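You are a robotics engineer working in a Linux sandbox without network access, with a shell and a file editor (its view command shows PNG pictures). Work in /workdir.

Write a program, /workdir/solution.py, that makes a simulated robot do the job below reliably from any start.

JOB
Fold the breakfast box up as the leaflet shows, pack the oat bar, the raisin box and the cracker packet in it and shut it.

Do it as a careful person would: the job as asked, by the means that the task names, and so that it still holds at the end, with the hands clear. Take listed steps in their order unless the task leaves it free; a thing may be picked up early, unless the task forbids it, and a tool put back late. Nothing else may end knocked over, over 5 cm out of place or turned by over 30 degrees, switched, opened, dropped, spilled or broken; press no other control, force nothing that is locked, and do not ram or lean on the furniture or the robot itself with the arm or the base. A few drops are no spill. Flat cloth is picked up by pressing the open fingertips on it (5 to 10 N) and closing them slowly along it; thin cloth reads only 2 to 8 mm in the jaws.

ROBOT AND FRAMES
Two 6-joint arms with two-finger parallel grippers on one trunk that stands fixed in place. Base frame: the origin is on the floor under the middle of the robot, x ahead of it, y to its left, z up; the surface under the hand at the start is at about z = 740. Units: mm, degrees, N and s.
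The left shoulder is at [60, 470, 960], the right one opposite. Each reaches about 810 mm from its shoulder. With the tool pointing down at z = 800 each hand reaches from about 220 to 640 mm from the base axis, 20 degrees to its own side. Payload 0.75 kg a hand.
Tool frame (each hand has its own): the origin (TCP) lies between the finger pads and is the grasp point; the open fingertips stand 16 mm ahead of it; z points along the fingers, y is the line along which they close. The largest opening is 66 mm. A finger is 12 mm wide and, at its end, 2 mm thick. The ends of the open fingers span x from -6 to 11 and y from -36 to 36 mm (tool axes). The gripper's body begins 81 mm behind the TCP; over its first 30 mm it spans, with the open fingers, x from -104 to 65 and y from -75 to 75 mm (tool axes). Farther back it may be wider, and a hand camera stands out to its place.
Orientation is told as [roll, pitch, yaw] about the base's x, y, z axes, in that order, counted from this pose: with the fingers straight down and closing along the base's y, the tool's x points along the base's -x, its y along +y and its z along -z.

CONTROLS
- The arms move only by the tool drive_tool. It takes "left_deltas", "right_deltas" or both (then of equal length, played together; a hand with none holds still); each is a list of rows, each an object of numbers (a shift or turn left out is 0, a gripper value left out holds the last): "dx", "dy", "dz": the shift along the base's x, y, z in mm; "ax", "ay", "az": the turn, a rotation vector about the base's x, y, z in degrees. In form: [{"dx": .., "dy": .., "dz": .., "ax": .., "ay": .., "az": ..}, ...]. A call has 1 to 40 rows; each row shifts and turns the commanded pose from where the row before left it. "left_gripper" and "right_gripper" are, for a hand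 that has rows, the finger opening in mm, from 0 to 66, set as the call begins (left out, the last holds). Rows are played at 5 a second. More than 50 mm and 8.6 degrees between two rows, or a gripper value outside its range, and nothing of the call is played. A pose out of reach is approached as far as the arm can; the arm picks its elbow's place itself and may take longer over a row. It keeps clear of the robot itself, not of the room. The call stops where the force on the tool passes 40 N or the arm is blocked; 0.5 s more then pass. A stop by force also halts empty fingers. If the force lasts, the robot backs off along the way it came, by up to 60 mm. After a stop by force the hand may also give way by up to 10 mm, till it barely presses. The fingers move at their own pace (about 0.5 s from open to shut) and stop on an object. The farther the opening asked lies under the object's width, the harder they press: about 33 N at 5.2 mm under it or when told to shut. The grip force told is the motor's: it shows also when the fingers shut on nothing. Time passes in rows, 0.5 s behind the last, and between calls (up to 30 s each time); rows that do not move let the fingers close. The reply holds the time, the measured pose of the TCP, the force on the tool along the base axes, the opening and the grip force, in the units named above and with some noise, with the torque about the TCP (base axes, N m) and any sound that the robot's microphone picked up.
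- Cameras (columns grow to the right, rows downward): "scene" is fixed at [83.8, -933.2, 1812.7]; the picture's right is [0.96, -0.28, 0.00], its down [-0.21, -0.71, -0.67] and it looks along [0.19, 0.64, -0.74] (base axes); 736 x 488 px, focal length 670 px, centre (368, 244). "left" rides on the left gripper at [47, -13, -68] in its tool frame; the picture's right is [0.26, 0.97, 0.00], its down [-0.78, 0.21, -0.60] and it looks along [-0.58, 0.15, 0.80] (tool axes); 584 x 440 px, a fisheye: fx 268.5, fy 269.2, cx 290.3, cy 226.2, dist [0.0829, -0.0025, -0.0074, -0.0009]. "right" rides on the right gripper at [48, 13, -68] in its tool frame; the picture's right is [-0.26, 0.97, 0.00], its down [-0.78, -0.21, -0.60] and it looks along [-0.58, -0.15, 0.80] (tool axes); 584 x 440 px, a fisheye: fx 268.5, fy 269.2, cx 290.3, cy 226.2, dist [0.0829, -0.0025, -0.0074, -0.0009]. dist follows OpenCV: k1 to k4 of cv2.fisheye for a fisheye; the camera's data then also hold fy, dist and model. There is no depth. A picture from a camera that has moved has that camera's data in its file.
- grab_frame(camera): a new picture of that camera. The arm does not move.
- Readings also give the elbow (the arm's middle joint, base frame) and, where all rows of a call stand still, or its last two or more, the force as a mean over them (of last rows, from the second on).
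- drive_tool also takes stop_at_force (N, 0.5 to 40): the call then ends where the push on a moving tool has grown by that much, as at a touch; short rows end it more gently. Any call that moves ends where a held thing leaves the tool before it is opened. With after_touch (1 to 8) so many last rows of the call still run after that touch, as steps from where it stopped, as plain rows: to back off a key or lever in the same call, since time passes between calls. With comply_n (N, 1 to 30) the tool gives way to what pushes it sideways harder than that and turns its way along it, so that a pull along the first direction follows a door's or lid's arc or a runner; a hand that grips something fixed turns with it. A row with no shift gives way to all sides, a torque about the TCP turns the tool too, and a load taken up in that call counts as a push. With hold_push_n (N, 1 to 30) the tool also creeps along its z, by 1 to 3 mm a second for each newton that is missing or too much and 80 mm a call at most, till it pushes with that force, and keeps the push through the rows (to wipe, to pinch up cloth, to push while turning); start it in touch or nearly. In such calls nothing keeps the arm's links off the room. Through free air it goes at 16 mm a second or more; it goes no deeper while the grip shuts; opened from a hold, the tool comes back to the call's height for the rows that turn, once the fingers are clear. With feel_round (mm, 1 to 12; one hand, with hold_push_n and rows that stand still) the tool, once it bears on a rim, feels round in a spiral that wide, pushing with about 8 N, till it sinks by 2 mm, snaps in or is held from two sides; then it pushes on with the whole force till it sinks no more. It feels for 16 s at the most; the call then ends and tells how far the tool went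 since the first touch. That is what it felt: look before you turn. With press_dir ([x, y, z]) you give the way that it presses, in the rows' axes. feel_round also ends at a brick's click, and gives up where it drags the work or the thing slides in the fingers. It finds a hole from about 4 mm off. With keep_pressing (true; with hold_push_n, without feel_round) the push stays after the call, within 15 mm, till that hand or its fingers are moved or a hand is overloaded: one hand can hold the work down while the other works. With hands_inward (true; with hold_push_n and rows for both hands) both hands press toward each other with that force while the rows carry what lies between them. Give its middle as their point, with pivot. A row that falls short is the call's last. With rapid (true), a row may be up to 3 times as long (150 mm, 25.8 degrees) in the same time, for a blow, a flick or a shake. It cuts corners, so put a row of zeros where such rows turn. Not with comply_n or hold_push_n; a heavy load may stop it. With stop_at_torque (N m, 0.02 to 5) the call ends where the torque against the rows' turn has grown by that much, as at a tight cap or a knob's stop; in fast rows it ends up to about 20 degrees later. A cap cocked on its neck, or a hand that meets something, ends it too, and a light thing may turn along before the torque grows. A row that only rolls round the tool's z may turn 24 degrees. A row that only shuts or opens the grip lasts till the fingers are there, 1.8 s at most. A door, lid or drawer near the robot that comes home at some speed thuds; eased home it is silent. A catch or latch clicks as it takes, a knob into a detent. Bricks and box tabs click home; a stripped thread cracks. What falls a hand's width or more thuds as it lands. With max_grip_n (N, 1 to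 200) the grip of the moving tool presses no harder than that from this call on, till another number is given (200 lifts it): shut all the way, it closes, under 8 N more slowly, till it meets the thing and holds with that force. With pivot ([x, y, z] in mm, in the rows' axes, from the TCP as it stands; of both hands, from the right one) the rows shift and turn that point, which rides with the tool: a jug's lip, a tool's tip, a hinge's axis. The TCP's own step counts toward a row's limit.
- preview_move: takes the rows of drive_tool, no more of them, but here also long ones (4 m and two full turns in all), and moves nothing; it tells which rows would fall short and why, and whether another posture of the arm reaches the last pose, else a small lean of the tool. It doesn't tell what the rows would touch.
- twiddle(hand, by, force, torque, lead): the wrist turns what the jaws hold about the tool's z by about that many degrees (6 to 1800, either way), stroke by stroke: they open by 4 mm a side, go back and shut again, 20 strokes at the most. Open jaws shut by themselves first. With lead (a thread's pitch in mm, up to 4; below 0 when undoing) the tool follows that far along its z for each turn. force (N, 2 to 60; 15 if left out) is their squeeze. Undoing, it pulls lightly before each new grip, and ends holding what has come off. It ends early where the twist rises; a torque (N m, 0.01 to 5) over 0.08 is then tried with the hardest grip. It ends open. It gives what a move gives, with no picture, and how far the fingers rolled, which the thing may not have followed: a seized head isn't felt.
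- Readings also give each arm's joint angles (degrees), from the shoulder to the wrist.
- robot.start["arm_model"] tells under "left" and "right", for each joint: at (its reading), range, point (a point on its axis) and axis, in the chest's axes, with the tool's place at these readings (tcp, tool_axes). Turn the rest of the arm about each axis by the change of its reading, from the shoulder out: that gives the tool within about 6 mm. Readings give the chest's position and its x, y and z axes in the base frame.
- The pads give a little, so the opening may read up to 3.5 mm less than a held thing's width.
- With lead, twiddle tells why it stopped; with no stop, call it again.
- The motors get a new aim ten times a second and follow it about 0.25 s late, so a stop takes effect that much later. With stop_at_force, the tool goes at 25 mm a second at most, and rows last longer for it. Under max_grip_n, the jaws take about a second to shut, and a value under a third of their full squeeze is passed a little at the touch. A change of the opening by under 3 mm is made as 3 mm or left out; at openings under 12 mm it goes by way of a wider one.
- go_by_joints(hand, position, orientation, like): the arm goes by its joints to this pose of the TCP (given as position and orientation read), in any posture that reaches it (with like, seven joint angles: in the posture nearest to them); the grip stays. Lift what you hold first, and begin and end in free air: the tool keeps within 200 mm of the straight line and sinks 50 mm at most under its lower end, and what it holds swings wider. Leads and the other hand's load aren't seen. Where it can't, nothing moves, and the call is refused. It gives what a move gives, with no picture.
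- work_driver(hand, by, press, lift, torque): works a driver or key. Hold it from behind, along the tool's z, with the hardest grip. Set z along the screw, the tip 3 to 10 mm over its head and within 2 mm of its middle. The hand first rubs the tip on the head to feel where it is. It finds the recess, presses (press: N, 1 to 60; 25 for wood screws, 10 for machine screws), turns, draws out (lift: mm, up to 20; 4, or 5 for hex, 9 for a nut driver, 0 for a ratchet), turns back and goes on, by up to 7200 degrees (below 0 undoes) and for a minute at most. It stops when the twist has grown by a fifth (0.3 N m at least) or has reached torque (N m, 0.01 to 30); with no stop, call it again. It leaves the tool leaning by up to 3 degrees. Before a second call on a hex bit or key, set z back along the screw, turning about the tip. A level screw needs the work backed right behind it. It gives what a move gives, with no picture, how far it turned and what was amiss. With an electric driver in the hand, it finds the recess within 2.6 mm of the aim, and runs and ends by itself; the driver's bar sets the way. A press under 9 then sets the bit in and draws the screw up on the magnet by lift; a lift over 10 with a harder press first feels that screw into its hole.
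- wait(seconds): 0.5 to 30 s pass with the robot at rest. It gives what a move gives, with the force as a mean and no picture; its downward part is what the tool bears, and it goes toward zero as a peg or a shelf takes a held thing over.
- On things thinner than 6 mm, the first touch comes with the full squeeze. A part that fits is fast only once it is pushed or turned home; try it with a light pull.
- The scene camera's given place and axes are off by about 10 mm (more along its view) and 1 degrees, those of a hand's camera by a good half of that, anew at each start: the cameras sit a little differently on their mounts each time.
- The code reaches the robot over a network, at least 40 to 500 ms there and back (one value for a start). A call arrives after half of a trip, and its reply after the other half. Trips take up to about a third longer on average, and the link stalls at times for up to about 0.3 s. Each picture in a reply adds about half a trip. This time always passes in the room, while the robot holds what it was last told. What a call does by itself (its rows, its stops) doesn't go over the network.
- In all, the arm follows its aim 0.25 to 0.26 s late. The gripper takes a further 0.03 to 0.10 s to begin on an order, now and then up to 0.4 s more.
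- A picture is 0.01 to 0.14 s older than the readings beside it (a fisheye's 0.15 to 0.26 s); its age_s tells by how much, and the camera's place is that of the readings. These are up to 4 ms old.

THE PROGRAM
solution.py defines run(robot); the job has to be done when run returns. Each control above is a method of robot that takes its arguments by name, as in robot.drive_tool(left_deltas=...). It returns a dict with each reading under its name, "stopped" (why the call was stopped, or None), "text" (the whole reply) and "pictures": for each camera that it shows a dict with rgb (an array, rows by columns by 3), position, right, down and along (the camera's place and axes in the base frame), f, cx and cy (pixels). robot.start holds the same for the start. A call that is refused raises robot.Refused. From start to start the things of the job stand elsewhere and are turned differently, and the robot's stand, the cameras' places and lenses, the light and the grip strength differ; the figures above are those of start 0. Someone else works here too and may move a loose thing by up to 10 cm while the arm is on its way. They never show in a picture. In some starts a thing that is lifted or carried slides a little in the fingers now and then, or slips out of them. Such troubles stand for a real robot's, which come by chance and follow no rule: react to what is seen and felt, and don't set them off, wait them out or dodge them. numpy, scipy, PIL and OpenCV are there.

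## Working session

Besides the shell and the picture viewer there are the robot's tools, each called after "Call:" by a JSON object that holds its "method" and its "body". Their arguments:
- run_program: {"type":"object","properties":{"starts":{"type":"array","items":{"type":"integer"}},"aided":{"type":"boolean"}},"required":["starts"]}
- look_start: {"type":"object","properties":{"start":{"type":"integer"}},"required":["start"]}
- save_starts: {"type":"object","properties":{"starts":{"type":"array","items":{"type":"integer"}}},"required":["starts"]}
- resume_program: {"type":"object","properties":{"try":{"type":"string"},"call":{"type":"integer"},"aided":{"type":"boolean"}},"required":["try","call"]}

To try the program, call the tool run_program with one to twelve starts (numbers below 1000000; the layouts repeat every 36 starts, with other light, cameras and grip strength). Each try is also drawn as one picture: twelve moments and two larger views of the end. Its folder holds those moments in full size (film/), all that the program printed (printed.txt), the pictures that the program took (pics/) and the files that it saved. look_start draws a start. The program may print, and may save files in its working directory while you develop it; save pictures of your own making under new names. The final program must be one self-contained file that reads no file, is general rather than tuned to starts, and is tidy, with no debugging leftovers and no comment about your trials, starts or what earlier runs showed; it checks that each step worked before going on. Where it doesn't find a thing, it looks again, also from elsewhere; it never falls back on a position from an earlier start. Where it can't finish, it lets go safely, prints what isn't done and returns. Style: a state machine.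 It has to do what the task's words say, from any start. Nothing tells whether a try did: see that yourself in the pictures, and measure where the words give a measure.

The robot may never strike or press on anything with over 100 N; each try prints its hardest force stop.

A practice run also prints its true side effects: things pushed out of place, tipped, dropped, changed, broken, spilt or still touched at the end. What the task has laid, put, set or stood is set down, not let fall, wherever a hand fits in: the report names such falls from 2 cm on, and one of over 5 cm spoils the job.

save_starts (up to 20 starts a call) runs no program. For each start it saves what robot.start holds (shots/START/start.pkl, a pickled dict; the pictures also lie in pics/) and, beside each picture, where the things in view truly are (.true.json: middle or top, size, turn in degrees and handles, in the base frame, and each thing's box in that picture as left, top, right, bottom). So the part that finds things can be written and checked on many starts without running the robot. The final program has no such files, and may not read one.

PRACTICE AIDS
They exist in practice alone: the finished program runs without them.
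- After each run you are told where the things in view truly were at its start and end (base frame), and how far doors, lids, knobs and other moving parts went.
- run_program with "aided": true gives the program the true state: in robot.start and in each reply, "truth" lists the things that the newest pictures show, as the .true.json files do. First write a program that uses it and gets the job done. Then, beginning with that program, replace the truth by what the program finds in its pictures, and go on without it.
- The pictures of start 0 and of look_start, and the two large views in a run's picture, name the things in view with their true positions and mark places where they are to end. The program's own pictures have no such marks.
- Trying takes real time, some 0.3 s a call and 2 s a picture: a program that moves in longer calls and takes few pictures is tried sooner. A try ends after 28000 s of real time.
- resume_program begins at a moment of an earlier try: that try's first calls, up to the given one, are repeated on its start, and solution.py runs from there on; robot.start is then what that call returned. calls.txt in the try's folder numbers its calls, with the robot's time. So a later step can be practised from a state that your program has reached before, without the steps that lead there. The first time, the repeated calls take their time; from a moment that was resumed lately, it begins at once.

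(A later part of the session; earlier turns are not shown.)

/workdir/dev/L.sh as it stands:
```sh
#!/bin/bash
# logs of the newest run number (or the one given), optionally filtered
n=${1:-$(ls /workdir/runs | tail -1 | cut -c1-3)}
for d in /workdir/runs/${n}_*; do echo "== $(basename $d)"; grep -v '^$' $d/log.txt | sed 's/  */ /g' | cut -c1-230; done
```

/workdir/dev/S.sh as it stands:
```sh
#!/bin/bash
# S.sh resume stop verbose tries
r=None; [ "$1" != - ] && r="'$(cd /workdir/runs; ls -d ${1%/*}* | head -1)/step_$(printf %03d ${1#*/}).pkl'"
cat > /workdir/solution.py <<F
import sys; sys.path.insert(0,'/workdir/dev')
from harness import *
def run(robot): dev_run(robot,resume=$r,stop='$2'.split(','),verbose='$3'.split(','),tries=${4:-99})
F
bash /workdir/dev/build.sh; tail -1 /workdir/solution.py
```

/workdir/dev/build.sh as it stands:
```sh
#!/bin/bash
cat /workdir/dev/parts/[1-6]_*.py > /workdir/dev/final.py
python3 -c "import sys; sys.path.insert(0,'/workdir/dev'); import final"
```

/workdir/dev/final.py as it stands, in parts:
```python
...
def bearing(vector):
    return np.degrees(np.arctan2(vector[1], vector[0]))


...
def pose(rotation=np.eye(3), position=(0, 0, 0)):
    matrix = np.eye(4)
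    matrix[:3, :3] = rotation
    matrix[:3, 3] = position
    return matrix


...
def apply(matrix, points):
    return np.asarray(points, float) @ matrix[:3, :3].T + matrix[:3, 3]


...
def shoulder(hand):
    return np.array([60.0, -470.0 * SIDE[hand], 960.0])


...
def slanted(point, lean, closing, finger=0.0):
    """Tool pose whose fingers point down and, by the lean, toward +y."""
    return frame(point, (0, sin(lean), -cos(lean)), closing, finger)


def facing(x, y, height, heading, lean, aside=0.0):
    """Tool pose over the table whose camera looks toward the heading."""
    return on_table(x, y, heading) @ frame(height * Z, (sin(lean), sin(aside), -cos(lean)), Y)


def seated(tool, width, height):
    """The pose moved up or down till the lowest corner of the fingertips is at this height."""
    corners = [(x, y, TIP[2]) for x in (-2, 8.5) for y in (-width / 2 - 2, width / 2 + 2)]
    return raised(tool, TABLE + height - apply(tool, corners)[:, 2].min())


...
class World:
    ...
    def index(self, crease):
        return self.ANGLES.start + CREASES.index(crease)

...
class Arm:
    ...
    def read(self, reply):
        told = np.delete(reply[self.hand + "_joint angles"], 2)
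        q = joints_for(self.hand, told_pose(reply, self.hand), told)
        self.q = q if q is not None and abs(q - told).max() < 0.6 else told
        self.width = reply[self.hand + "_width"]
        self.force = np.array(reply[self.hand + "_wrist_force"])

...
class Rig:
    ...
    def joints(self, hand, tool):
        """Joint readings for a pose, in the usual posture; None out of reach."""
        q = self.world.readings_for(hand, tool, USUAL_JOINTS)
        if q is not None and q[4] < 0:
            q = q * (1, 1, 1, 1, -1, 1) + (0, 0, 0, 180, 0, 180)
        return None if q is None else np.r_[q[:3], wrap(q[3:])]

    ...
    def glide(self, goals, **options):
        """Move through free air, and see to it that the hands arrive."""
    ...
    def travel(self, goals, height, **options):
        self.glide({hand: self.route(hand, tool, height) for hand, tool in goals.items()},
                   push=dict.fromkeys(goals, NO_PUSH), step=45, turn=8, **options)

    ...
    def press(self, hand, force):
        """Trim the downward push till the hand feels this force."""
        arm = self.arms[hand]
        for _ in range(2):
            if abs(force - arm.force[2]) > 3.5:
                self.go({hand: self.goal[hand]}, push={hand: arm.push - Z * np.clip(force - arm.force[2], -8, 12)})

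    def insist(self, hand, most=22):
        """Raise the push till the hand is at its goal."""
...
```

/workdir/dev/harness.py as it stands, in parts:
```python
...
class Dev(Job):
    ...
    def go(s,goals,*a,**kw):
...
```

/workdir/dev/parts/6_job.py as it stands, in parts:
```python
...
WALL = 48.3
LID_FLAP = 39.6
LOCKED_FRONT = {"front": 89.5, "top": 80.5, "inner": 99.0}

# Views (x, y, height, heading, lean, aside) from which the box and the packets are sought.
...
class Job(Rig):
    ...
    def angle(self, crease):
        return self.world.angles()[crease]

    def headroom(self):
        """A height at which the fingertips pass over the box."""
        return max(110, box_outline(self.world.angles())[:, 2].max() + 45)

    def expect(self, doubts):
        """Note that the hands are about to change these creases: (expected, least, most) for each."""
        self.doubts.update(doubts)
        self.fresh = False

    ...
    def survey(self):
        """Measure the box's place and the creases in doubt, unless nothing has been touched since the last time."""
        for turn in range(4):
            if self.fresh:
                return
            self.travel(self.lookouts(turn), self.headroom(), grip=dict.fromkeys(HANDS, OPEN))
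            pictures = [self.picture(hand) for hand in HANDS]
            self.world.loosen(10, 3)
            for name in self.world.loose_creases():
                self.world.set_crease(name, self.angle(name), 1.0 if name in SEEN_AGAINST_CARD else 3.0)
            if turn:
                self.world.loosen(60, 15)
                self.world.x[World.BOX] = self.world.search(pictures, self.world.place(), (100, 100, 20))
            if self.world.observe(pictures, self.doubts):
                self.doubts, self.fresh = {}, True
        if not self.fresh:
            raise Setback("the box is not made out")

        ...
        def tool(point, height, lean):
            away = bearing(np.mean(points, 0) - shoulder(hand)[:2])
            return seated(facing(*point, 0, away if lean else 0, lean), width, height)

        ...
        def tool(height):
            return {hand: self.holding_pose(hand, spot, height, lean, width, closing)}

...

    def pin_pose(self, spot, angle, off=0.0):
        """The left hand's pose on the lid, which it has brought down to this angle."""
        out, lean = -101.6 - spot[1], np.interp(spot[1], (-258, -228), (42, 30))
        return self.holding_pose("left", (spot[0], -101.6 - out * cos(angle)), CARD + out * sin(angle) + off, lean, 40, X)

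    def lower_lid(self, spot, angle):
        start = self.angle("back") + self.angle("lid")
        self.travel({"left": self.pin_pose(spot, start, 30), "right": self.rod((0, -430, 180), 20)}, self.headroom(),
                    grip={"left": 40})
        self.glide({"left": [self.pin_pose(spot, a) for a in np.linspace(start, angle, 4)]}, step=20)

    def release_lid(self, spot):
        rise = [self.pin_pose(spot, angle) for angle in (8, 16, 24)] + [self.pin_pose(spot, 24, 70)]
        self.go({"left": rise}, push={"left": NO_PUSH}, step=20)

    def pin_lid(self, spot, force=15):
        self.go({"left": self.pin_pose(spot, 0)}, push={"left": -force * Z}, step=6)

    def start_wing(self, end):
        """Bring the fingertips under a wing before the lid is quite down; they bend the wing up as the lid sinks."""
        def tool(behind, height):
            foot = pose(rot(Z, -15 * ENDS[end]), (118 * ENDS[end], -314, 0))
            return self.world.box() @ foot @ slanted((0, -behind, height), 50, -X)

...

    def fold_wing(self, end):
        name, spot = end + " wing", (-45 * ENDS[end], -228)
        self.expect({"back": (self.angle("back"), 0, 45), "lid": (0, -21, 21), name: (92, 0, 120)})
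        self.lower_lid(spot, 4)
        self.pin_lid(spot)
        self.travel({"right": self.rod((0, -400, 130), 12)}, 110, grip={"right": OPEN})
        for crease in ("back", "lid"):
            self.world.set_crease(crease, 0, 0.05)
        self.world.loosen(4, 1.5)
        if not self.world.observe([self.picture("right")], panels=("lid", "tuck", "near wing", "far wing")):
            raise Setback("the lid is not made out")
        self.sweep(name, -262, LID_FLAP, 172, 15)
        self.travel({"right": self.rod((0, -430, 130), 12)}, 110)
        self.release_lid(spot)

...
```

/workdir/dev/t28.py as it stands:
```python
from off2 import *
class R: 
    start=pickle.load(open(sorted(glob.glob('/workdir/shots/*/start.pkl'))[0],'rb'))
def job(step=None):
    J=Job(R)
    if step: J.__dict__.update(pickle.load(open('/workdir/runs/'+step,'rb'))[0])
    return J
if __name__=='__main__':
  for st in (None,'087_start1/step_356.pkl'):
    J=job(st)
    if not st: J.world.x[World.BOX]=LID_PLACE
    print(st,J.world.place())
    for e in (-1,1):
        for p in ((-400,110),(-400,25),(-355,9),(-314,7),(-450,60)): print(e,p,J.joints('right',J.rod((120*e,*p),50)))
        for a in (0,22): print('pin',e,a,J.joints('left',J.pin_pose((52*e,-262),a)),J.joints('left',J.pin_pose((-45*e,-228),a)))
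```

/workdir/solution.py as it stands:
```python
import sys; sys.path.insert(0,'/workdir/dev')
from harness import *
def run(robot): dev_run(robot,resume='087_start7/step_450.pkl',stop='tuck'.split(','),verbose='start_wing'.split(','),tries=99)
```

```bash
cd /workdir; python3 - <<'P'
import re
p='dev/parts/6_job.py'; s=open(p).read()
old=s[s.index('        def tool(behind, height):\n            foot'):s.index('    def fold_wing')]
new='''        def tool(out, along, height):
            foot = pose(rot(Z, -12 * ENDS[end]), (out * ENDS[end], along, 0))
            return self.world.box() @ foot @ slanted(height * Z, 50, -X)

        spot = (48 * ENDS[end], -256)
        self.expect({"back": (self.angle("back"), 0, 45), "lid": (0, -21, 21), end + " wing": (12, 0, 45)})
        self.lower_lid(spot, 12)
        self.travel({"right": tool(124, -400, 25)}, 110, grip={"right": 0})
        self.glide({"right": [tool(122, -360, 9), tool(118, -316, 7)]}, step=12)
        self.pin_lid(spot, 10)
        self.press("left", 23)
        self.go({"right": tool(116, -316, 12)}, push={"right": 5 * Z})
        self.go({"right": [tool(122, -345, 9), tool(124, -440, 60)]}, push={"right": NO_PUSH}, step=20)
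        self.release_lid(spot)

'''
s=s.replace(old,new); open(p,'w').write(s)
P
ls runs/087_start7/step_* runs/087_start1/step_* runs/087_start8/step_* | tr '\n' ' ' | sed 's/runs\///g; s/.pkl//g; s/087_start[0-9]\/step_//g'; bash dev/C.sh 087; bash dev/S.sh 087_start7/450 tuck start_wing 3
```

```text
000 012 036 046 056 074 085 115 126 138 171 174 182 200 218 236 254 257 266 286 304 307 325 328 341 353 356 362 371 380 000 012 038 052 066 076 086 104 115 148 159 171 202 205 213 231 249 267 285 288 296 316 334 352 355 369 372 385 397 400 409 439 450 461 472 483 494 505 540 543 555 558 572 586 600 606 628 000 012 032 046 051 056 061 066 071 085 095 105 123 134 164 175 187 220 223 231 249 267 285 303 306 314 334 352 355 365 368 381 393 396 404 433 444 457 469 480 491 502 537 540 553 556 570 584 598 618 == 087_start1
move_packet:c:p (39 ERR[3.7 2.8 0.5]) drag_blank (49 ERR[2.1 3.2 0.3]) drag_blank (59 ERR[1.2 3.2 0.3]) (77 ERR[-0.5 5.6 0.3]) nip:n:s (88 ERR[0.1 5.5 0.3]) sweep:n:s (118 ERR[-0.5 5.9 0.4]) move_box (129 ERR[-0.5 5.7 0.3]) nip:f:s (141 ERR[-0.1 6.1 0.3]) sweep:f:s (174 ERR[-0.1 6.1 0.4]) move_box (185 ERR[-0.3 6.2 0.3]) ear:n:n:b:e (203 ERR[-0.2 6.1 0.3]) ear:f:f:b:e (221 ERR[-0.2 5.7 0.4]) ear:n:n:f:e (239 ERR[0.0 5.6 0.3]) ear:f:f:f:e (257 ERR[-0.1 5.6 0.4]) nip:i (269 ERR[-0.4 4.8 0.4] inner 9) break_wall_top (289 ERR[-0.5 3.6 0.3] front 28) lock_front "301 heard: click, click" (307 ERR[-0.4 5.2 0.3] front 90 top 101/80 inner 99) move_box (328 ERR[-1.9 5.1 0.4]) break_back_wall (344 ERR[-2.3 4.4 0.2] lid -2) raise_back_wall (356 ERR[-1.7 5.0 0.5] lid -1) start_wing:n 
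  !!Setback at the lid's wings: the right hand cannot reach its goal let_go (365 ERR[-2.1 5.1 0.7] lid -2) start_wing:n 
  !!Setback at the lid's wings: the right hand cannot reach its goal let_go (374 ERR[-2.3 5.0 0.7] lid -2) start_wing:n 
  !!Setback at the lid's wings: the right hand cannot reach its goal let_go (383 ERR[-2.5 5.3 0.8] lid -2) start_wing:n let_go 
  !!Gave up (setbacks at the lid's wings: 3 tries). Not done: the lid's wings, the lid's END 389 t 727.7
== 087_start7
move_packet:o:b move_packet:c:p move_packet:r:b (69) drag_blank (79 ERR[-2.7 3.1 0.9]) drag_blank (89 ERR[-3.2 2.5 0.8]) (107 ERR[-0.2 7.0 0.8]) nip:n:s (118 ERR[-0.1 6.8 0.9]) sweep:n:s (151 ERR[-0.4 7.4 0.8]) move_box (162 ERR[-0.2 6.8 0.9]) nip:f:s (174 ERR[-0.1 7.0 0.8]) sweep:f:s (205 ERR[0.2 6.7 0.9]) move_box (216 ERR[0.1 6.8 0.9]) ear:n:n:b:e (234 ERR[0.3 6.6 0.8]) ear:f:f:b:e (252 ERR[0.2 6.2 0.8]) ear:n:n:f:e (270 ERR[0.2 5.9 0.8]) ear:f:f:f:e (288 ERR[0.3 5.4 0.8]) nip:i (299 ERR[0.3 4.5 0.9] inner 11) break_wall_top (319 ERR[-0.2 4.0 1.0] front 34 top 23/42) lock_front "331 heard: click, click" (337 ERR[0.1 5.7 1.0] front 28/90 top 103/80 inner 99) lock_front (355 ERR[-0.4 6.3 0.9] front 90 top 101/80 inner 99) move_box (372 ERR[-2.2 6.2 0.6]) break_back_wall (388 ERR[-3.4 6.4 0.7] lid -2) raise_back_wall (400 ERR[-2.7 5.2 1.1] lid -1) start_wing:n STOP405:l40N let_go (412 ERR[-3.4 6.0 1.2] lid -2 nw 15) wing:n sweep:n:w (442 ERR[-3.4 5.8 0.3] lid -1 nw 88) move_box (453 ERR[-2.8 5.4 1.0]) start_wing:f (464 ERR[-3.1 5.2 0.3] lid -2 fw 3) move_box (475 ERR[-3.7 5.8 0.9]) start_wing:f (486 ERR[-2.9 6.0 1.1] lid -2 fw 3) start_wing:f (497 ERR[-3.6 6.0 0.5] lid -2 fw 17) move_box (508 ERR[-3.8 6.2 1.3]) wing:f sweep:f:w (543 ERR[-3.9 5.4 0.6] lid -2 fw 97) tuck (558 ERR[-3.3 5.9 0.8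] lid -1 tuck 54) move_packet:o:b move_packet:c:p move_packet:r:b shut_lid 
  !!Setback at shutting the lid: the box has been moved let_go (609 ERR[-4.6 5.1 1.1] lid -1 tuck 109/54 nw 87 fw 105/97) shut_lid (631 ERR[-3.9 5.8 1.2] lid 94 tuck 50/85 fw 105/96) 
  !!The box is folded, packed and shut. END 631 t 1159.1
== 087_start8
move_packet:c:p move_packet:o:b move_packet:r:b move_packet:r:b move_packet:r:b move_packet:r:b move_packet:r:b move_packet:r:b (88 ERR[6.5 1.1 0.4]) drag_blank (98 ERR[5.6 1.2 0.2]) drag_blank (108 ERR[5.9 1.2 0.4]) (126 ERR[8.2 4.2 0.3]) nip:n:s (137 ERR[8.3 4.2 0.2]) sweep:n:s (167 ERR[7.8 4.6 0.2]) move_box (178 ERR[8.1 4.6 0.2]) nip:f:s (190 ERR[7.9 4.6 0.3]) sweep:f:s (223 ERR[8.5 4.4 0.3]) move_box (234 ERR[8.5 3.9 0.3]) ear:n:n:b:e (252 ERR[8.4 4.3 0.3]) ear:f:f:b:e (270 ERR[8.7 3.2 0.2]) ear:n:n:f:e (288 ERR[8.5 3.0 0.2]) ear:f:f:f:e (306 ERR[8.3 3.0 0.3]) nip:i (317 ERR[8.6 2.2 0.2] inner 10) break_wall_top (337 ERR[7.8 2.2 0.4] front 36) lock_front "349 heard: click, click" (355 ERR[8.9 3.3 0.3] front 90 top 101/80 inner 99) move_box (368 ERR[7.0 3.8 0.2]) break_back_wall (384 ERR[6.3 4.2 0.2] lid -1) raise_back_wall (396 ERR[7.2 3.7 0.5] lid -1) start_wing:n (407 ERR[6.2 4.0 0.9] lid -2 nw 14) wing:n sweep:n:w (436 ERR[6.0 3.6 -0.2] lid -1 nw 88) move_box (447 ERR[5.6 3.7 0.5]) start_wing:f "452 left hand out of reach, approached as far as the ar" STOP453:l40N let_go (461 ERR[6.0 3.6 -0.1] lid -2 fw 7) move_box (472 ERR[5.5 4.0 0.7]) start_wing:f (483 ERR[5.8 3.3 0.8] lid -2 fw 8) start_wing:f (494 ERR[5.2 3.8 0.5] lid -2 fw 22) move_box (505 ERR[5.4 4.2 -0.0] fw 22) wing:f sweep:f:w (540 ERR[6.2 3.7 0.6] lid -2 fw 96) tuck (556 ERR[6.1 4.2 0.5] lid -1 tuck 58) move_packet:o:b move_packet:c:p move_packet:r:b shut_lid (621 ERR[7.6 5.6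 0.7] lid 94 tuck 50/85) 
  !!The box is folded, packed and shut. END 621 t 1083.0
== 087_start9
move_packet:o:b move_packet:c:p (47) drag_blank (57) drag_blank (67) (85) nip:n:s (96) sweep:n:s (125) sweep:n:s (158) move_box (169) nip:f:s (181) sweep:f:s (214) move_box (225) ear:n:n:b:e (243) ear:f:f:b:e (261) ear:n:n:f:e (279) ear:f:f:f:e (297) nip:i (308 inner 10) break_wall_top (328 ERR[-2.5 -3.2 -0.4] front 30 inner 9) lock_front "340 heard: click, click" (346 front 90 top 94/80 inner 109/99) 
  !!Setback at moving the tray: the raisin box is not found let_go (365) 
  !!Setback at moving the tray: the raisin box is not found let_go (384) 
  !!Setback at moving the tray: the raisin box is not found let_go (403) let_go 
  !!Gave up (setbacks at moving the tray: 3 tries). Not done: moving the tray, the back  END 419 t 724.6
def run(robot): dev_run(robot,resume='087_start7/step_450.pkl',stop='tuck'.split(','),verbose='start_wing'.split(','),tries=3)
```

Call:
{"method": "resume_program", "body": {"try": "runs/087_start7", "call": 450, "aided": true}}

```text
start 7: the program ran to its end; ended at 892 s after 29 calls; force stops 0; side effects: none; picture: runs/090_start7/film.png
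truly, at the start (base frame, mm): breakfast box middle [345.0, -253.0, 741.0], turned -167.0 degrees; oat bar middle [371.0, 179.0, 750.0], turned 144.0 degrees; breakfast box inside top [345.0, -254.0, 743.0], turned -167.0 degrees; raisin box middle [502.0, 145.0, 749.0], turned 68.0 degrees; cracker packet middle [398.0, 76.0, 750.0], turned -170.0 degrees; breakfast box front wall middle [316.0, -130.0, 741.0], turned to -0.0 degrees (shut 90.0, open 0.0); breakfast box wall top middle [310.0, -104.0, 741.0], turned to -0.0 degrees (shut 90.0, open 0.0); breakfast box inner wall middle [304.0, -77.0, 741.0], turned to 0.0 degrees (shut 90.0, open 0.0); breakfast box right front ear middle [199.0, -156.0, 741.0], turned to -0.0 degrees (shut 90.0, open 0.0); breakfast box left front ear middle [433.0, -101.0, 741.0], turned to -0.0 degrees (shut 90.0, open 0.0); breakfast box right side middle [227.0, -280.0, 741.0], turned to 0.0 degrees (shut 90.0, open 0.0); breakfast box left side middle [462.0, -226.0, 741.0], turned to 0.0 degrees (shut 90.0, open 0.0); breakfast box back wall middle [373.0, -375.0, 741.0], turned to -0.0 degrees (shut 90.0, open 0.0); breakfast box right back ear middle [255.0, -402.0, 741.0], turned to 0.0 degrees (shut 90.0, open 0.0); breakfast box left back ear middle [490.0, -348.0, 741.0], turned to 0.0 degrees (shut 90.0, open 0.0); leaflet middle [692.0, -207.0, 873.0], turned -79.0 degrees
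truly, at the end (base frame, mm): breakfast box middle [379.0, 154.0, 741.0], turned 179.0 degrees; oat bar middle [376.0, 349.0, 750.0], turned 179.0 degrees; breakfast box inside top [379.0, 153.0, 743.0], turned 179.0 degrees; raisin box middle [600.0, 345.0, 749.0], turned 179.0 degrees; cracker packet middle [493.0, 338.0, 750.0], turned 180.0 degrees; breakfast box lid flap middle [375.0, -202.0, 798.0], turned to 1.1 degrees (shut 90.0, open 0.0); breakfast box wall top middle [380.0, 253.0, 790.0], turned to 80.0 degrees (shut 90.0, open 0.0); breakfast box lid middle [376.0, -88.0, 773.0], turned to -1.9 degrees (shut 90.0, open 0.0); breakfast box front wall middle [380.0, 256.0, 766.0], turned to 89.5 degrees (shut 90.0, open 0.0); breakfast box right lid wing middle [283.0, -87.0, 792.0], turned to 87.4 degrees (shut 90.0, open 0.0); breakfast box inner wall middle [380.0, 249.0, 767.0], turned to 99.1 degrees (shut 90.0, open 0.0); breakfast box left lid wing middle [487.0, -93.0, 774.0], turned to 0.8 degrees (shut 90.0, open 0.0); breakfast box left side middle [475.0, 153.0, 766.0], turned to 89.8 degrees (shut 90.0, open 0.0); breakfast box right side middle [282.0, 155.0, 766.0], turned to 90.5 degrees (shut 90.0, open 0.0); breakfast box back wall middle [377.0, 29.0, 747.0], turned to 13.9 degrees (shut 90.0, open 0.0); leaflet middle [693.0, -207.0, 873.0], turned -79.0 degrees
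truly, parts that move: breakfast box front wall turns from 90 (shut) to 0 (open) degrees: -0 at the start, -0 to 89.5 on the way, 89.5 at the end; breakfast box wall top turns from 90 (shut) to 0 (open) degrees: -0 at the start, -0 to 80 on the way, 80 at the end; breakfast box inner wall turns from 90 (shut) to 0 (open) degrees: 0 at the start, 0 to 99.1 on the way, 99.1 at the end; breakfast box right front ear turns from 90 (shut) to 0 (open) degrees: -0 at the start, -0 to 89.6 on the way, 89.6 at the end; breakfast box left front ear turns from 90 (shut) to 0 (open) degrees: -0 at the start, -0 to -0 on the way, -0 at the end; breakfast box right side turns from 90 (shut) to 0 (open) degrees: 0 at the start, 0 to 90.5 on the way, 90.5 at the end; breakfast box left side turns from 90 (shut) to 0 (open) degrees: 0 at the start, 0 to 89.9 on the way, 89.8 at the end; breakfast box back wall turns from 90 (shut) to 0 (open) degrees: -0 at the start, -0 to 19.4 on the way, 13.9 at the end
Gave up (far wing: 3 tries). Not done: the lid's wings, the lid's flap, packing, shutting the lid.
```

```bash
cd /workdir; bash dev/L.sh
```

```text
== 090_start7
WINGS 450
 survey 453 t841 [385 149 -0.0] err [-2.6 4.9 1.0] 290/306
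 > start_wing far
 start_wing:9 456 r [124 -400 24] e [0.2 0.4 -1.0] F [-7, -1, 4] w0 back=18.8 lid=-1.9 fw=0.6 388.0 143.0
 start_wing:10 457 r [119 -319 8.1] e [1.3 -2.7 1.1] F [-6, -4, 4] w0 back=18.4 lid=-1.8 fw=0.6 388.0 146.0
 start_wing:11 458 l [50 -256 19.1] e [2.5 -0.3 12.6] F [-13, 19, 25] w40 back=16.3 lid=7.7 fw=10.9 389.0 139.0
 start_wing:13 459 r [121 -325 2.5] e [4.8 -8.4 -9.4] F [13, 1, -21] w0 back=16.4 lid=7.7 fw=11.4 390.0 137.0
 start_wing:14 460 r [125 -439 59] e [1.1 0.6 -0.9] F [9, 0, -6] w0 back=15.6 lid=0.0 fw=0.7 390.0 138.0
WINGS 461
 survey 464 t864 [383 153 -0.4] err [-3.4 4.6 0.6] 275/295 back 17/16.1 lid -2/-1.9 nw 91/87.4
 > start_wing far
 start_wing:9 467 r [125 -400 25] e [0.6 -0.3 -0.1] F [-5, 0, 4] w0 back=15.9 lid=-2.2 fw=0.7 386.0 147.0
 start_wing:10 468 r [120 -319 7.0] e [1.6 -2.6 0.0] F [-6, -5, 4] w0 back=15.8 lid=-1.9 fw=0.7 386.0 150.0
 start_wing:11 469 l [50 -256 19.4] e [2.1 0.5 12.8] F [-12, 18, 26] w40 back=14.3 lid=7.8 fw=10.2 384.0 146.0
 start_wing:13 470 r [120 -324 2.6] e [3.9 -8.0 -9.2] F [10, 2, -18] w0 back=14.3 lid=7.7 fw=11.0 385.0 143.0
 start_wing:14 471 r [125 -440 59] e [0.7 -0.1 -1.3] F [8, 1, -6] w0 back=13.7 lid=0.0 fw=0.8 384.0 146.0
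WINGS 472
 survey 475 t887 [376 159 0.2] err [-3.2 5.3 1.2] 286/308 back 15/13.9 lid -3/-1.9 nw 90/87.4
 > let_go
PRINT Gave up (far wing: 3 tries). Not done: the lid's wings, the lid's flap, packing, shutting the lid.
END 479 t 892.0
```

```bash
cd /workdir; python3 - <<'P'
import re
p='dev/parts/6_job.py'; s=open(p).read()
old=s[s.index('    def pin_pose'):s.index('    def lower_lid')]
new='''    def pin_pose(self, spot, angle, off=0.0):
        """The left hand's pose on the lid, which it has brought down to this angle."""
        out, lean = -101.6 - spot[1], np.interp(spot[1], (-275, -228), (47, 30))
        point = apply(self.world.box(), (spot[0], -101.6 - out * cos(angle), 0))
        tool = facing(*point[:2], 0, bearing(point - shoulder("left")), lean)
        return seated(tool, PIN_WIDTH, CARD + out * sin(angle) + off)

'''
s=s.replace(old,new)
s=s.replace('''self.headroom(),
                    grip={"left": 40})
        self.glide({"left": [self.pin_pose''','''self.headroom(),
                    grip={"left": PIN_WIDTH})
        self.glide({"left": [self.pin_pose''')
s=s.replace('LID_FLAP = 39.6\n','LID_FLAP = 39.6\nPIN_WIDTH = 30\n')
s=s.replace('spot = (48 * ENDS[end], -256)','spot = (52 * ENDS[end], -272)')
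s=s.replace('''tool(118, -316, 7)]}, step=12)
        self.pin_lid(spot, 10)
        self.press("left", 23)
        self.go({"right": tool(116, -316, 12)}, push={"right": 5 * Z})''','''tool(119, -315, 7)]}, step=12)
        self.pin_lid(spot)
        self.insist("left", 26)
        self.go({"right": tool(117, -315, 12)}, push={"right": 6 * Z})''')
open(p,'w').write(s)
P
bash dev/S.sh 087_start7/450 tuck start_wing 3; cd dev; python3 - <<'P'
from t28 import *
for st in ('087_start1/step_356.pkl','087_start7/step_450.pkl','087_start8/step_444.pkl'):
    J=job(st)
    for e in (-1,1):
        print(st,e,J.joints('left',J.pin_pose((52*e,-272),0)).round(),J.joints('left',J.pin_pose((-45*e,-228),0)).round())
P
```

```text
def run(robot): dev_run(robot,resume='087_start7/step_450.pkl',stop='tuck'.split(','),verbose='start_wing'.split(','),tries=3)
087_start1/step_356.pkl -1 [ 65.  52.  79.  11.   2. -10.] [56. 58. 58.  4. 33. -3.]
087_start1/step_356.pkl 1 [57. 61. 60.  5. 12. -4.] [63. 49. 76.  4. 23. -4.]
087_start7/step_450.pkl -1 [66. 52. 79. -2.  1.  7.] [57. 58. 57.  0. 32.  5.]
087_start7/step_450.pkl 1 [58. 61. 59. -0. 11.  5.] [64. 50. 76. -0. 22.  5.]
087_start8/step_444.pkl -1 [66. 53. 79. -7.  5.  8.] [57. 59. 57. -3. 36.  3.]
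087_start8/step_444.pkl 1 [58. 62. 59. -3. 15.  4.] [64. 50. 76. -3. 26.  4.]
```

Call:
{"method": "resume_program", "body": {"try": "runs/087_start7", "call": 450, "aided": true}}

```text
start 7: the program ran to its end; ended at 896 s after 31 calls; force stops 1, the hardest at 40 N; side effects: none; picture: runs/091_start7/film.png
truly, at the start (base frame, mm): breakfast box middle [345.0, -253.0, 741.0], turned -167.0 degrees; oat bar middle [371.0, 179.0, 750.0], turned 144.0 degrees; breakfast box inside top [345.0, -254.0, 743.0], turned -167.0 degrees; raisin box middle [502.0, 145.0, 749.0], turned 68.0 degrees; cracker packet middle [398.0, 76.0, 750.0], turned -170.0 degrees; breakfast box front wall middle [316.0, -130.0, 741.0], turned to -0.0 degrees (shut 90.0, open 0.0); breakfast box wall top middle [310.0, -104.0, 741.0], turned to -0.0 degrees (shut 90.0, open 0.0); breakfast box inner wall middle [304.0, -77.0, 741.0], turned to 0.0 degrees (shut 90.0, open 0.0); breakfast box right front ear middle [199.0, -156.0, 741.0], turned to -0.0 degrees (shut 90.0, open 0.0); breakfast box left front ear middle [433.0, -101.0, 741.0], turned to -0.0 degrees (shut 90.0, open 0.0); breakfast box right side middle [227.0, -280.0, 741.0], turned to 0.0 degrees (shut 90.0, open 0.0); breakfast box left side middle [462.0, -226.0, 741.0], turned to 0.0 degrees (shut 90.0, open 0.0); breakfast box back wall middle [373.0, -375.0, 741.0], turned to -0.0 degrees (shut 90.0, open 0.0); breakfast box right back ear middle [255.0, -402.0, 741.0], turned to 0.0 degrees (shut 90.0, open 0.0); breakfast box left back ear middle [490.0, -348.0, 741.0], turned to 0.0 degrees (shut 90.0, open 0.0); leaflet middle [692.0, -207.0, 873.0], turned -79.0 degrees
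truly, at the end (base frame, mm): breakfast box middle [388.0, 146.0, 741.0], turned 179.0 degrees; oat bar middle [376.0, 349.0, 750.0], turned 179.0 degrees; breakfast box inside top [388.0, 144.0, 743.0], turned 179.0 degrees; raisin box middle [600.0, 345.0, 749.0], turned 179.0 degrees; cracker packet middle [493.0, 338.0, 750.0], turned 180.0 degrees; breakfast box lid flap middle [384.0, -208.0, 806.0], turned to 1.0 degrees (shut 90.0, open 0.0); breakfast box wall top middle [390.0, 244.0, 790.0], turned to 80.0 degrees (shut 90.0, open 0.0); breakfast box lid middle [385.0, -96.0, 778.0], turned to -2.3 degrees (shut 90.0, open 0.0); breakfast box right lid wing middle [293.0, -93.0, 797.0], turned to 87.4 degrees (shut 90.0, open 0.0); breakfast box front wall middle [390.0, 248.0, 766.0], turned to 89.5 degrees (shut 90.0, open 0.0); breakfast box inner wall middle [390.0, 240.0, 767.0], turned to 99.1 degrees (shut 90.0, open 0.0); breakfast box left lid wing middle [496.0, -99.0, 782.0], turned to 10.8 degrees (shut 90.0, open 0.0); breakfast box left side middle [485.0, 145.0, 766.0], turned to 89.8 degrees (shut 90.0, open 0.0); breakfast box right side middle [292.0, 147.0, 766.0], turned to 90.5 degrees (shut 90.0, open 0.0); breakfast box back wall middle [387.0, 21.0, 748.0], turned to 16.2 degrees (shut 90.0, open 0.0); leaflet middle [693.0, -207.0, 873.0], turned -79.0 degrees
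truly, parts that move: breakfast box front wall turns from 90 (shut) to 0 (open) degrees: -0 at the start, -0 to 89.5 on the way, 89.5 at the end; breakfast box wall top turns from 90 (shut) to 0 (open) degrees: -0 at the start, -0 to 80 on the way, 80 at the end; breakfast box inner wall turns from 90 (shut) to 0 (open) degrees: 0 at the start, 0 to 99.1 on the way, 99.1 at the end; breakfast box right front ear turns from 90 (shut) to 0 (open) degrees: -0 at the start, -0 to 89.6 on the way, 89.6 at the end; breakfast box left front ear turns from 90 (shut) to 0 (open) degrees: -0 at the start, -0 to -0 on the way, -0 at the end; breakfast box right side turns from 90 (shut) to 0 (open) degrees: 0 at the start, 0 to 90.5 on the way, 90.5 at the end; breakfast box left side turns from 90 (shut) to 0 (open) degrees: 0 at the start, 0 to 89.9 on the way, 89.8 at the end; breakfast box back wall turns from 90 (shut) to 0 (open) degrees: -0 at the start, -0 to 19.4 on the way, 16.2 at the end
Setback at the lid's wings: stopped in row 6 (left hand): the force on the tool passed its limit at 40 N (the readings are from after the stop); the commanded pose is now the measured one
Gave up (far wing: 3 tries). Not done: the lid's wings, the lid's flap, packing, shutting the lid.
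```

```bash
cd /workdir; bash dev/L.sh
```

```text
== 091_start7
WINGS 450
 survey 453 t841 [385 149 -0.0] err [-2.6 4.9 1.0] 290/306
 > start_wing far
 start_wing:9 456 r [125 -401 24] e [0.5 -0.7 -1.0] F [-7, -1, 4] w0 back=18.6 lid=-2.0 fw=0.6 388.0 143.0
 start_wing:10 457 r [120 -315 8.5] e [1.4 -0.1 1.5] F [-7, -4, 5] w0 back=18.2 lid=-2.2 fw=0.6 387.0 146.0
 STOP 458 stopped in row 6 (left hand): the force on the tool passed its limit at 40 N (the readings are from after the stop); the commanded pose is now the mea
PRINT Setback at the lid's wings: stopped in row 6 (left hand): the force on the tool passed its limit at 40 N (the readings are from after the stop); the commanded pose is now the measured one
 > let_go
WINGS 462
 survey 466 t868 [357 169 3.4] err [-2.4 4.5 0.4] 283/306 back 17/16.1 lid -3/-2.3 fw 8/10.8
 > move_box
WINGS 474
 survey 477 t891 [386 151 0.1] err [-2.3 5.0 1.1] 295/316 nw 91/87.4 fw 8/10.8
 > let_go
PRINT Gave up (far wing: 3 tries). Not done: the lid's wings, the lid's flap, packing, shutting the lid.
END 481 t 896.0
```

```bash
cd /workdir; for f in $(grep -l 'nip.*wing' runs/*/log.txt); do echo "== $f"; grep -A14 'nip.*wing' $f | grep -E 'nip (right|left)|survey|STOP' | sed 's/  */ /g' | cut -c1-140 | head -8; done | tail -70
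```

```text
== runs/047_start10/log.txt
== runs/061_start10/log.txt
== runs/062_start10/log.txt
== runs/080_start5/log.txt
 > nip right near wing
 > nip right near wing
 > nip right near wing
 survey 502 t975 [389 154 1.4] err [2.1 0.4 -0.6] 281/300 top 100/80.2 inner 105/98.8 back 20/(21.4) lid 1/-1.3 nw 94/91.8 fbe 84/(88.9)
 survey 511 t990 [389 154 1.4] err [2.4 0.2 -0.6] 268/287 front 86/89.5 top 99/80.2 inner 105/98.8 back 21/(21.4) lid -1/-1.3 nw 95/91.8 fbe
 survey 520 t1005 [389 154 1.4] err [2.5 0.3 -0.6] 277/291 top 98/80.2 inner 106/98.8 back 21/(21.4) lid -0/-1.3 nw 95/91.8 fbe 84/88.9
== runs/081_start5/log.txt
 > nip right near wing
 > nip right near wing
 > nip right near wing
 > nip right near wing
 survey 498 t974 [392 153 1.2] err [1.2 1.8 0.2] 289/314 top 101/80.3 inner 105/98.8 back 18/(19.4) lid -0/-1.7 nw 93/89.3 fbe 84/(88.9)
 > nip right far wing
 > nip right far wing
 survey 552 t1062 [398 149 -2.0] err [2.3 1.1 -0.0] 281/297 top 100/80.3 inner 105/98.7 back 18/(19.6) lid 0/-1.4 nw 93/89.2 fbe 85/(88.9) f
```

```bash
cd /workdir; ls runs/091_start7/ runs/091_start7/pics | head -60; cat dev/show.py
```

```text
runs/091_start7/:
calls.txt
film
film.png
im_452.pkl
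im_453.pkl
im_465.pkl
im_466.pkl
im_468.pkl
im_476.pkl
im_477.pkl
log.txt
obs_453.pkl
obs_466.pkl
obs_477.pkl
pics
printed.txt
solution.py
step_450.pkl
step_462.pkl
step_474.pkl

runs/091_start7/pics:
506_left.json
506_left.png
507_right.json
507_right.png
519_left.json
519_left.png
520_right.json
520_right.png
522_left.json
522_left.png
531_left.json
531_left.png
532_right.json
532_right.png
import sys; from off2 import *
d=sorted(glob.glob('/workdir/runs/%s*'%sys.argv[1]))[0]; fs=sorted(glob.glob(d+'/im_*.pkl'))
sel=[f for f in fs if int(f[-7:-4]) in map(int,sys.argv[3].split(','))] if ',' in sys.argv[3] else fs[-int(sys.argv[3]):]
ims=[]
for f in sel:
    p=loadpic(f); w=p.world; o=d+'/obs_%03d.pkl'
    for k in (0,1):
        if os.path.exists(o%(int(f[-7:-4])+k)): w=pickle.load(open(o%(int(f[-7:-4])+k),'rb'))[-1]; break
    ims.append(draw(w,p,float(sys.argv[4]) if len(sys.argv)>4 else 1))
tile(ims,int(sys.argv[2]))
```

```bash
cd /workdir; grep -B1 -A60 'nip right near wing' runs/081_start5/log.txt | sed 's/  */ /g' | cut -c1-170 | grep -v '^ sweep\|^ fold_wing' | head -90
```

```text
 lid 432 t864 [387 148 1.6] err [0.8 6.4 -0.4] tilt19 64/65 top 101/(80.2) inner 104/98.8 back 0/19.3 fbe 85/89.0
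 > nip right near wing
 nip:10 433 r [-107 -262 30] e [0.2 0.5 2.2] F [1, 1, 3] w63 back=19.3 lid=0.0 nw=0.2 386.0 142.0
 nip:12 435 r [-107 -262 10.2] e [0.2 -0.1 0.2] F [1, 0, 4] w63 back=19.3 lid=0.0 nw=0.2 386.0 142.0
 nip:13 436 r [-108 -264 3.0] e [-0.7 -2.2 0.0] F [-1, -3, 17] w62 back=19.3 lid=0.0 nw=0.2 386.0 142.0
 nip:14 437 r [-106 -265 2.9] e [-1.3 -2.5 -0.2] F [-5, -8, 21] w58 back=19.3 lid=0.0 nw=0.2 386.0 142.0
 jaws 438 w54.0 g17 [-105 -264 2.8] back=19.3 lid=0.0 nw=0.4
 nip:19 439 r [-93 -265 12.6] e [5.3 -3.1 -4.5] F [-1, 0, 10] w32 back=19.3 lid=0.0 nw=0.2 386.0 142.0
 nip:20 440 r [-100 -262 54] e [0.9 0.1 -1.2] F [6, 7, -4] w35 back=19.3 lid=0.0 nw=0.2 387.0 142.0
 lid 442 t882 [388 148 1.6] err [0.6 6.3 -0.4] tilt19 60/65 top 101/(80.2) inner 104/98.8 back 0/19.3 fbe 85/89.0
 > nip right near wing
 nip:10 443 r [-108 -261 28] e [-0.8 1.2 -0.0] F [1, 1, 3] w63 back=19.3 lid=0.0 nw=0.2 387.0 142.0
 nip:12 445 r [-108 -262 9.8] e [-0.8 0.2 -0.2] F [0, 0, 4] w63 back=19.3 lid=0.0 nw=0.2 387.0 142.0
 nip:13 446 r [-109 -263 2.9] e [-2.1 -1.4 -0.1] F [-1, -1, 16] w62 back=19.3 lid=0.0 nw=0.2 387.0 142.0
 nip:14 447 r [-108 -264 2.6] e [-3.3 -1.7 -0.5] F [-6, -8, 20] w59 back=19.3 lid=0.0 nw=0.2 387.0 142.0
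 jaws 448 w53.0 g16 [-106 -264 2.7] back=19.3 lid=0.0 nw=0.5
 nip:19 449 r [-94 -264 12.6] e [3.1 -2.2 -4.3] F [-2, -1, 11] w32 back=19.3 lid=0.0 nw=0.2 387.0 142.0
 nip:20 450 r [-100 -262 54] e [1.0 -0.0 -1.1] F [7, 6, -5] w35 back=19.3 lid=0.0 nw=0.2 387.0 142.0
 lid 452 t901 [388 148 1.6] err [1.1 5.9 -0.4] tilt19 62/64 top 101/(80.2) inner 104/98.8 back 0/19.3 fbe 85/89.0
 > nip right near wing
 nip:10 453 r [-109 -263 29] e [-1.7 -1.1 0.9] F [1, 1, 4] w63 back=19.3 lid=0.0 nw=0.2 387.0 142.0
 nip:12 455 r [-108 -263 9.9] e [-0.9 -1.5 -0.1] F [0, 0, 4] w63 back=19.3 lid=0.0 nw=0.2 387.0 142.0
 nip:13 456 r [-109 -265 2.8] e [-1.6 -3.3 -0.2] F [-3, -6, 19] w62 back=19.3 lid=0.0 nw=0.2 387.0 142.0
 nip:14 457 r [-107 -266 2.7] e [-2.2 -3.5 -0.4] F [-7, -10, 22] w58 back=19.3 lid=0.0 nw=0.2 387.0 142.0
 jaws 458 w54.3 g16 [-105 -266 2.8] back=19.3 lid=0.0 nw=0.5
 nip:19 459 r [-94 -266 12.4] e [4.2 -4.0 -4.8] F [-3, -4, 11] w32 back=19.3 lid=0.1 nw=4.3 387.0 142.0
 nip:20 460 r [-100 -262 55] e [1.3 -0.2 -1.0] F [7, 7, -4] w35 back=19.3 lid=0.0 nw=4.3 387.0 142.0
 lid 462 t919 [388 148 1.6] err [0.6 7.1 -0.4] tilt19 61/64 top 101/(80.2) inner 104/98.8 back 0/19.3 nw 5/4.3 fbe 85/89.0
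 > nip right near wing
 nip:10 463 r [-109 -261 28] e [-2.0 0.9 -0.0] F [2, 2, 4] w63 back=19.3 lid=0.0 nw=4.3 387.0 141.0
 nip:12 465 r [-109 -262 8.4] e [-2.0 -0.0 -1.5] F [0, -1, 4] w63 back=19.3 lid=0.0 nw=4.3 387.0 141.0
 nip:13 466 r [-110 -263 2.7] e [-3.0 -1.3 -0.3] F [-2, -2, 17] w62 back=19.3 lid=0.1 nw=4.3 387.0 141.0
 nip:14 467 r [-108 -263 2.8] e [-3.0 -1.3 -0.3] F [-8, -10, 23] w58 back=19.3 lid=0.1 nw=4.3 387.0 141.0
 jaws 468 w52.6 g15 [-105 -263 2.7] back=19.3 lid=0.1 nw=4.2
 nip:19 469 r [-106 -263 15.1] e [-8.6 -0.9 -2.0] F [-12, -10, 21] w40 back=19.3 lid=0.1 nw=41.1 387.0 141.0
 nip:20 470 r [-100 -262 56] e [0.5 0.5 0.3] F [8, 7, -5] w43 back=19.2 lid=0.0 nw=16.5 388.0 142.0
 lid 472 t938 [388 148 1.5] err [0.5 6.8 -0.5] tilt19 62/65 top 101/(80.2) inner 104/98.8 back 0/19.2 nw 18/16.5 fbe 85/89.0
 > sweep near wing
WINGS 495
 survey 498 t974 [392 153 1.2] err [1.2 1.8 0.2] 289/314 top 101/80.3 inner 105/98.8 back 18/(19.4) lid -0/-1.7 nw 93/89.3 fbe 84/(88.9)
 > fold_wing far
 lid 503 t984 [392 152 1.3] err [0.8 5.9 0.3] tilt19 58/62 top 101/(80.3) inner 105/98.8 back 0/18.5 nw 92/89.2 fbe 84/88.9
 > nip right far wing
 nip:10 504 r [109 -261 32] e [1.9 0.7 3.7] F [3, 1, 3] w63 back=18.5 lid=0.0 fw=0.3 391.0 146.0
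 nip:12 506 r [108 -262 13.1] e [1.2 0.3 3.1] F [2, 1, 4] w63 back=18.5 lid=0.0 fw=0.3 391.0 146.0
 nip:13 507 r [105 -264 2.3] e [-1.5 -1.9 -0.7] F [-6, -5, 13] w62 back=18.5 lid=0.0 fw=0.3 391.0 146.0
 nip:14 508 r [105 -264 2.2] e [0.9 -2.0 -0.9] F [12, 8, 8] w58 back=18.5 lid=0.0 fw=0.3 391.0 146.0
 nip:16 509 r [105 -265 2.3] e [0.1 -2.7 -0.8] F [6, 6, 16] w57 back=18.5 lid=0.1 fw=0.3 391.0 146.0
 nip:16 510 r [105 -265 2.1] e [0.2 -2.7 -1.0] F [13, 8, 21] w57 back=18.5 lid=0.1 fw=0.3 391.0 146.0
 jaws 511 w53.8 g16 [104 -265 2.1] back=18.5 lid=0.1 fw=0.3
 nip:19 512 r [91 -264 11.1] e [-7.1 -1.2 -5.9] F [0, 4, 28] w31 back=18.5 lid=0.1 fw=0.7 391.0 146.0
 nip:20 513 r [102 -261 52] e [1.4 1.0 -3.1] F [0, 0, -5] w34 back=18.5 lid=0.1 fw=0.7 391.0 146.0
 lid 515 t1005 [391 152 1.3] err [0.4 5.9 0.3] tilt19 58/61 top 101/(80.3) inner 105/98.7 back 0/18.5 nw 92/89.2 fbe 84/88.9
 > nip right far wing
 nip:10 516 r [108 -262 32] e [1.1 -0.1 3.7] F [2, 1, 3] w63 back=18.5 lid=0.1 fw=0.7 391.0 146.0
 nip:12 518 r [108 -262 12.2] e [0.8 -0.4 2.2] F [-1, 0, 3] w63 back=18.5 lid=0.1 fw=0.7 391.0 146.0
 nip:13 519 r [106 -263 2.1] e [-0.9 -1.3 -0.9] F [4, 2, 15] w62 back=18.5 lid=0.0 fw=0.7 391.0 146.0
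 nip:14 520 r [106 -263 2.0] e [1.2 -1.2 -1.1] F [10, 6, 8] w59 back=18.5 lid=0.0 fw=0.7 391.0 146.0
 nip:16 521 r [105 -264 2.1] e [0.6 -1.7 -1.0] F [2, 1, 18] w58 back=18.5 lid=0.1 fw=0.7 391.0 146.0
 jaws 522 w53.6 g16 [104 -264 2.1] back=18.5 lid=0.1 fw=0.8
 nip:19 523 r [93 -264 11.4] e [-4.7 -1.7 -5.7] F [6, 7, 16] w30 back=18.5 lid=0.1 fw=7.8 391.0 146.0
 nip:20 524 r [100 -262 53] e [-1.1 0.3 -2.2] F [0, 1, -6] w33 back=18.5 lid=0.1 fw=7.8 391.0 146.0
 lid 526 t1025 [392 151 1.3] err [0.7 6.3 0.3] tilt19 57/62 top 101/(80.3) inner 105/98.7 back 0/18.5 nw 92/89.2 fbe 84/88.9 fw 9/7.8
 > sweep far wing
WINGS 549
 survey 552 t1062 [398 149 -2.0] err [2.3 1.1 -0.0] 281/297 top 100/80.3 inner 105/98.7 back 18/(19.6) lid 0/-1.4 nw 93/89.2 fbe 85/(88.9) fw 92/90.6
TUCK 552
 > move_box
TUCK 560
 survey 563 t1085 [388 152 1.0] err [1.6 0.7 0.0] 296/310 top 100/80.3 inner 105/98.7 nw 92/89.2 fbe 85/(88.8)
 > fold_tuck
TUCK 575
 survey 578 t1114 [385 156 1.1] err [1.9 -0.0 0.1] 289/313 front 86/89.5 top 97/80.3 inner 105/98.7 back 18/(19.8) lid 0/-1.6 tuck 47/60.6 fbe 85/(88.8)
 > fold_tuck
TUCK 592
 survey 595 t1145 [385 158 0.9] err [2.7 0.5 -0.1] 286/322 front 85/89.5 top 95/80.4 inner 104/98.7 back 19/(20.9) lid 1/-1.3 tuck 49/66.4 nw 92/89.1 fbe 85/(88.8)
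END 595 t 1145.2
```

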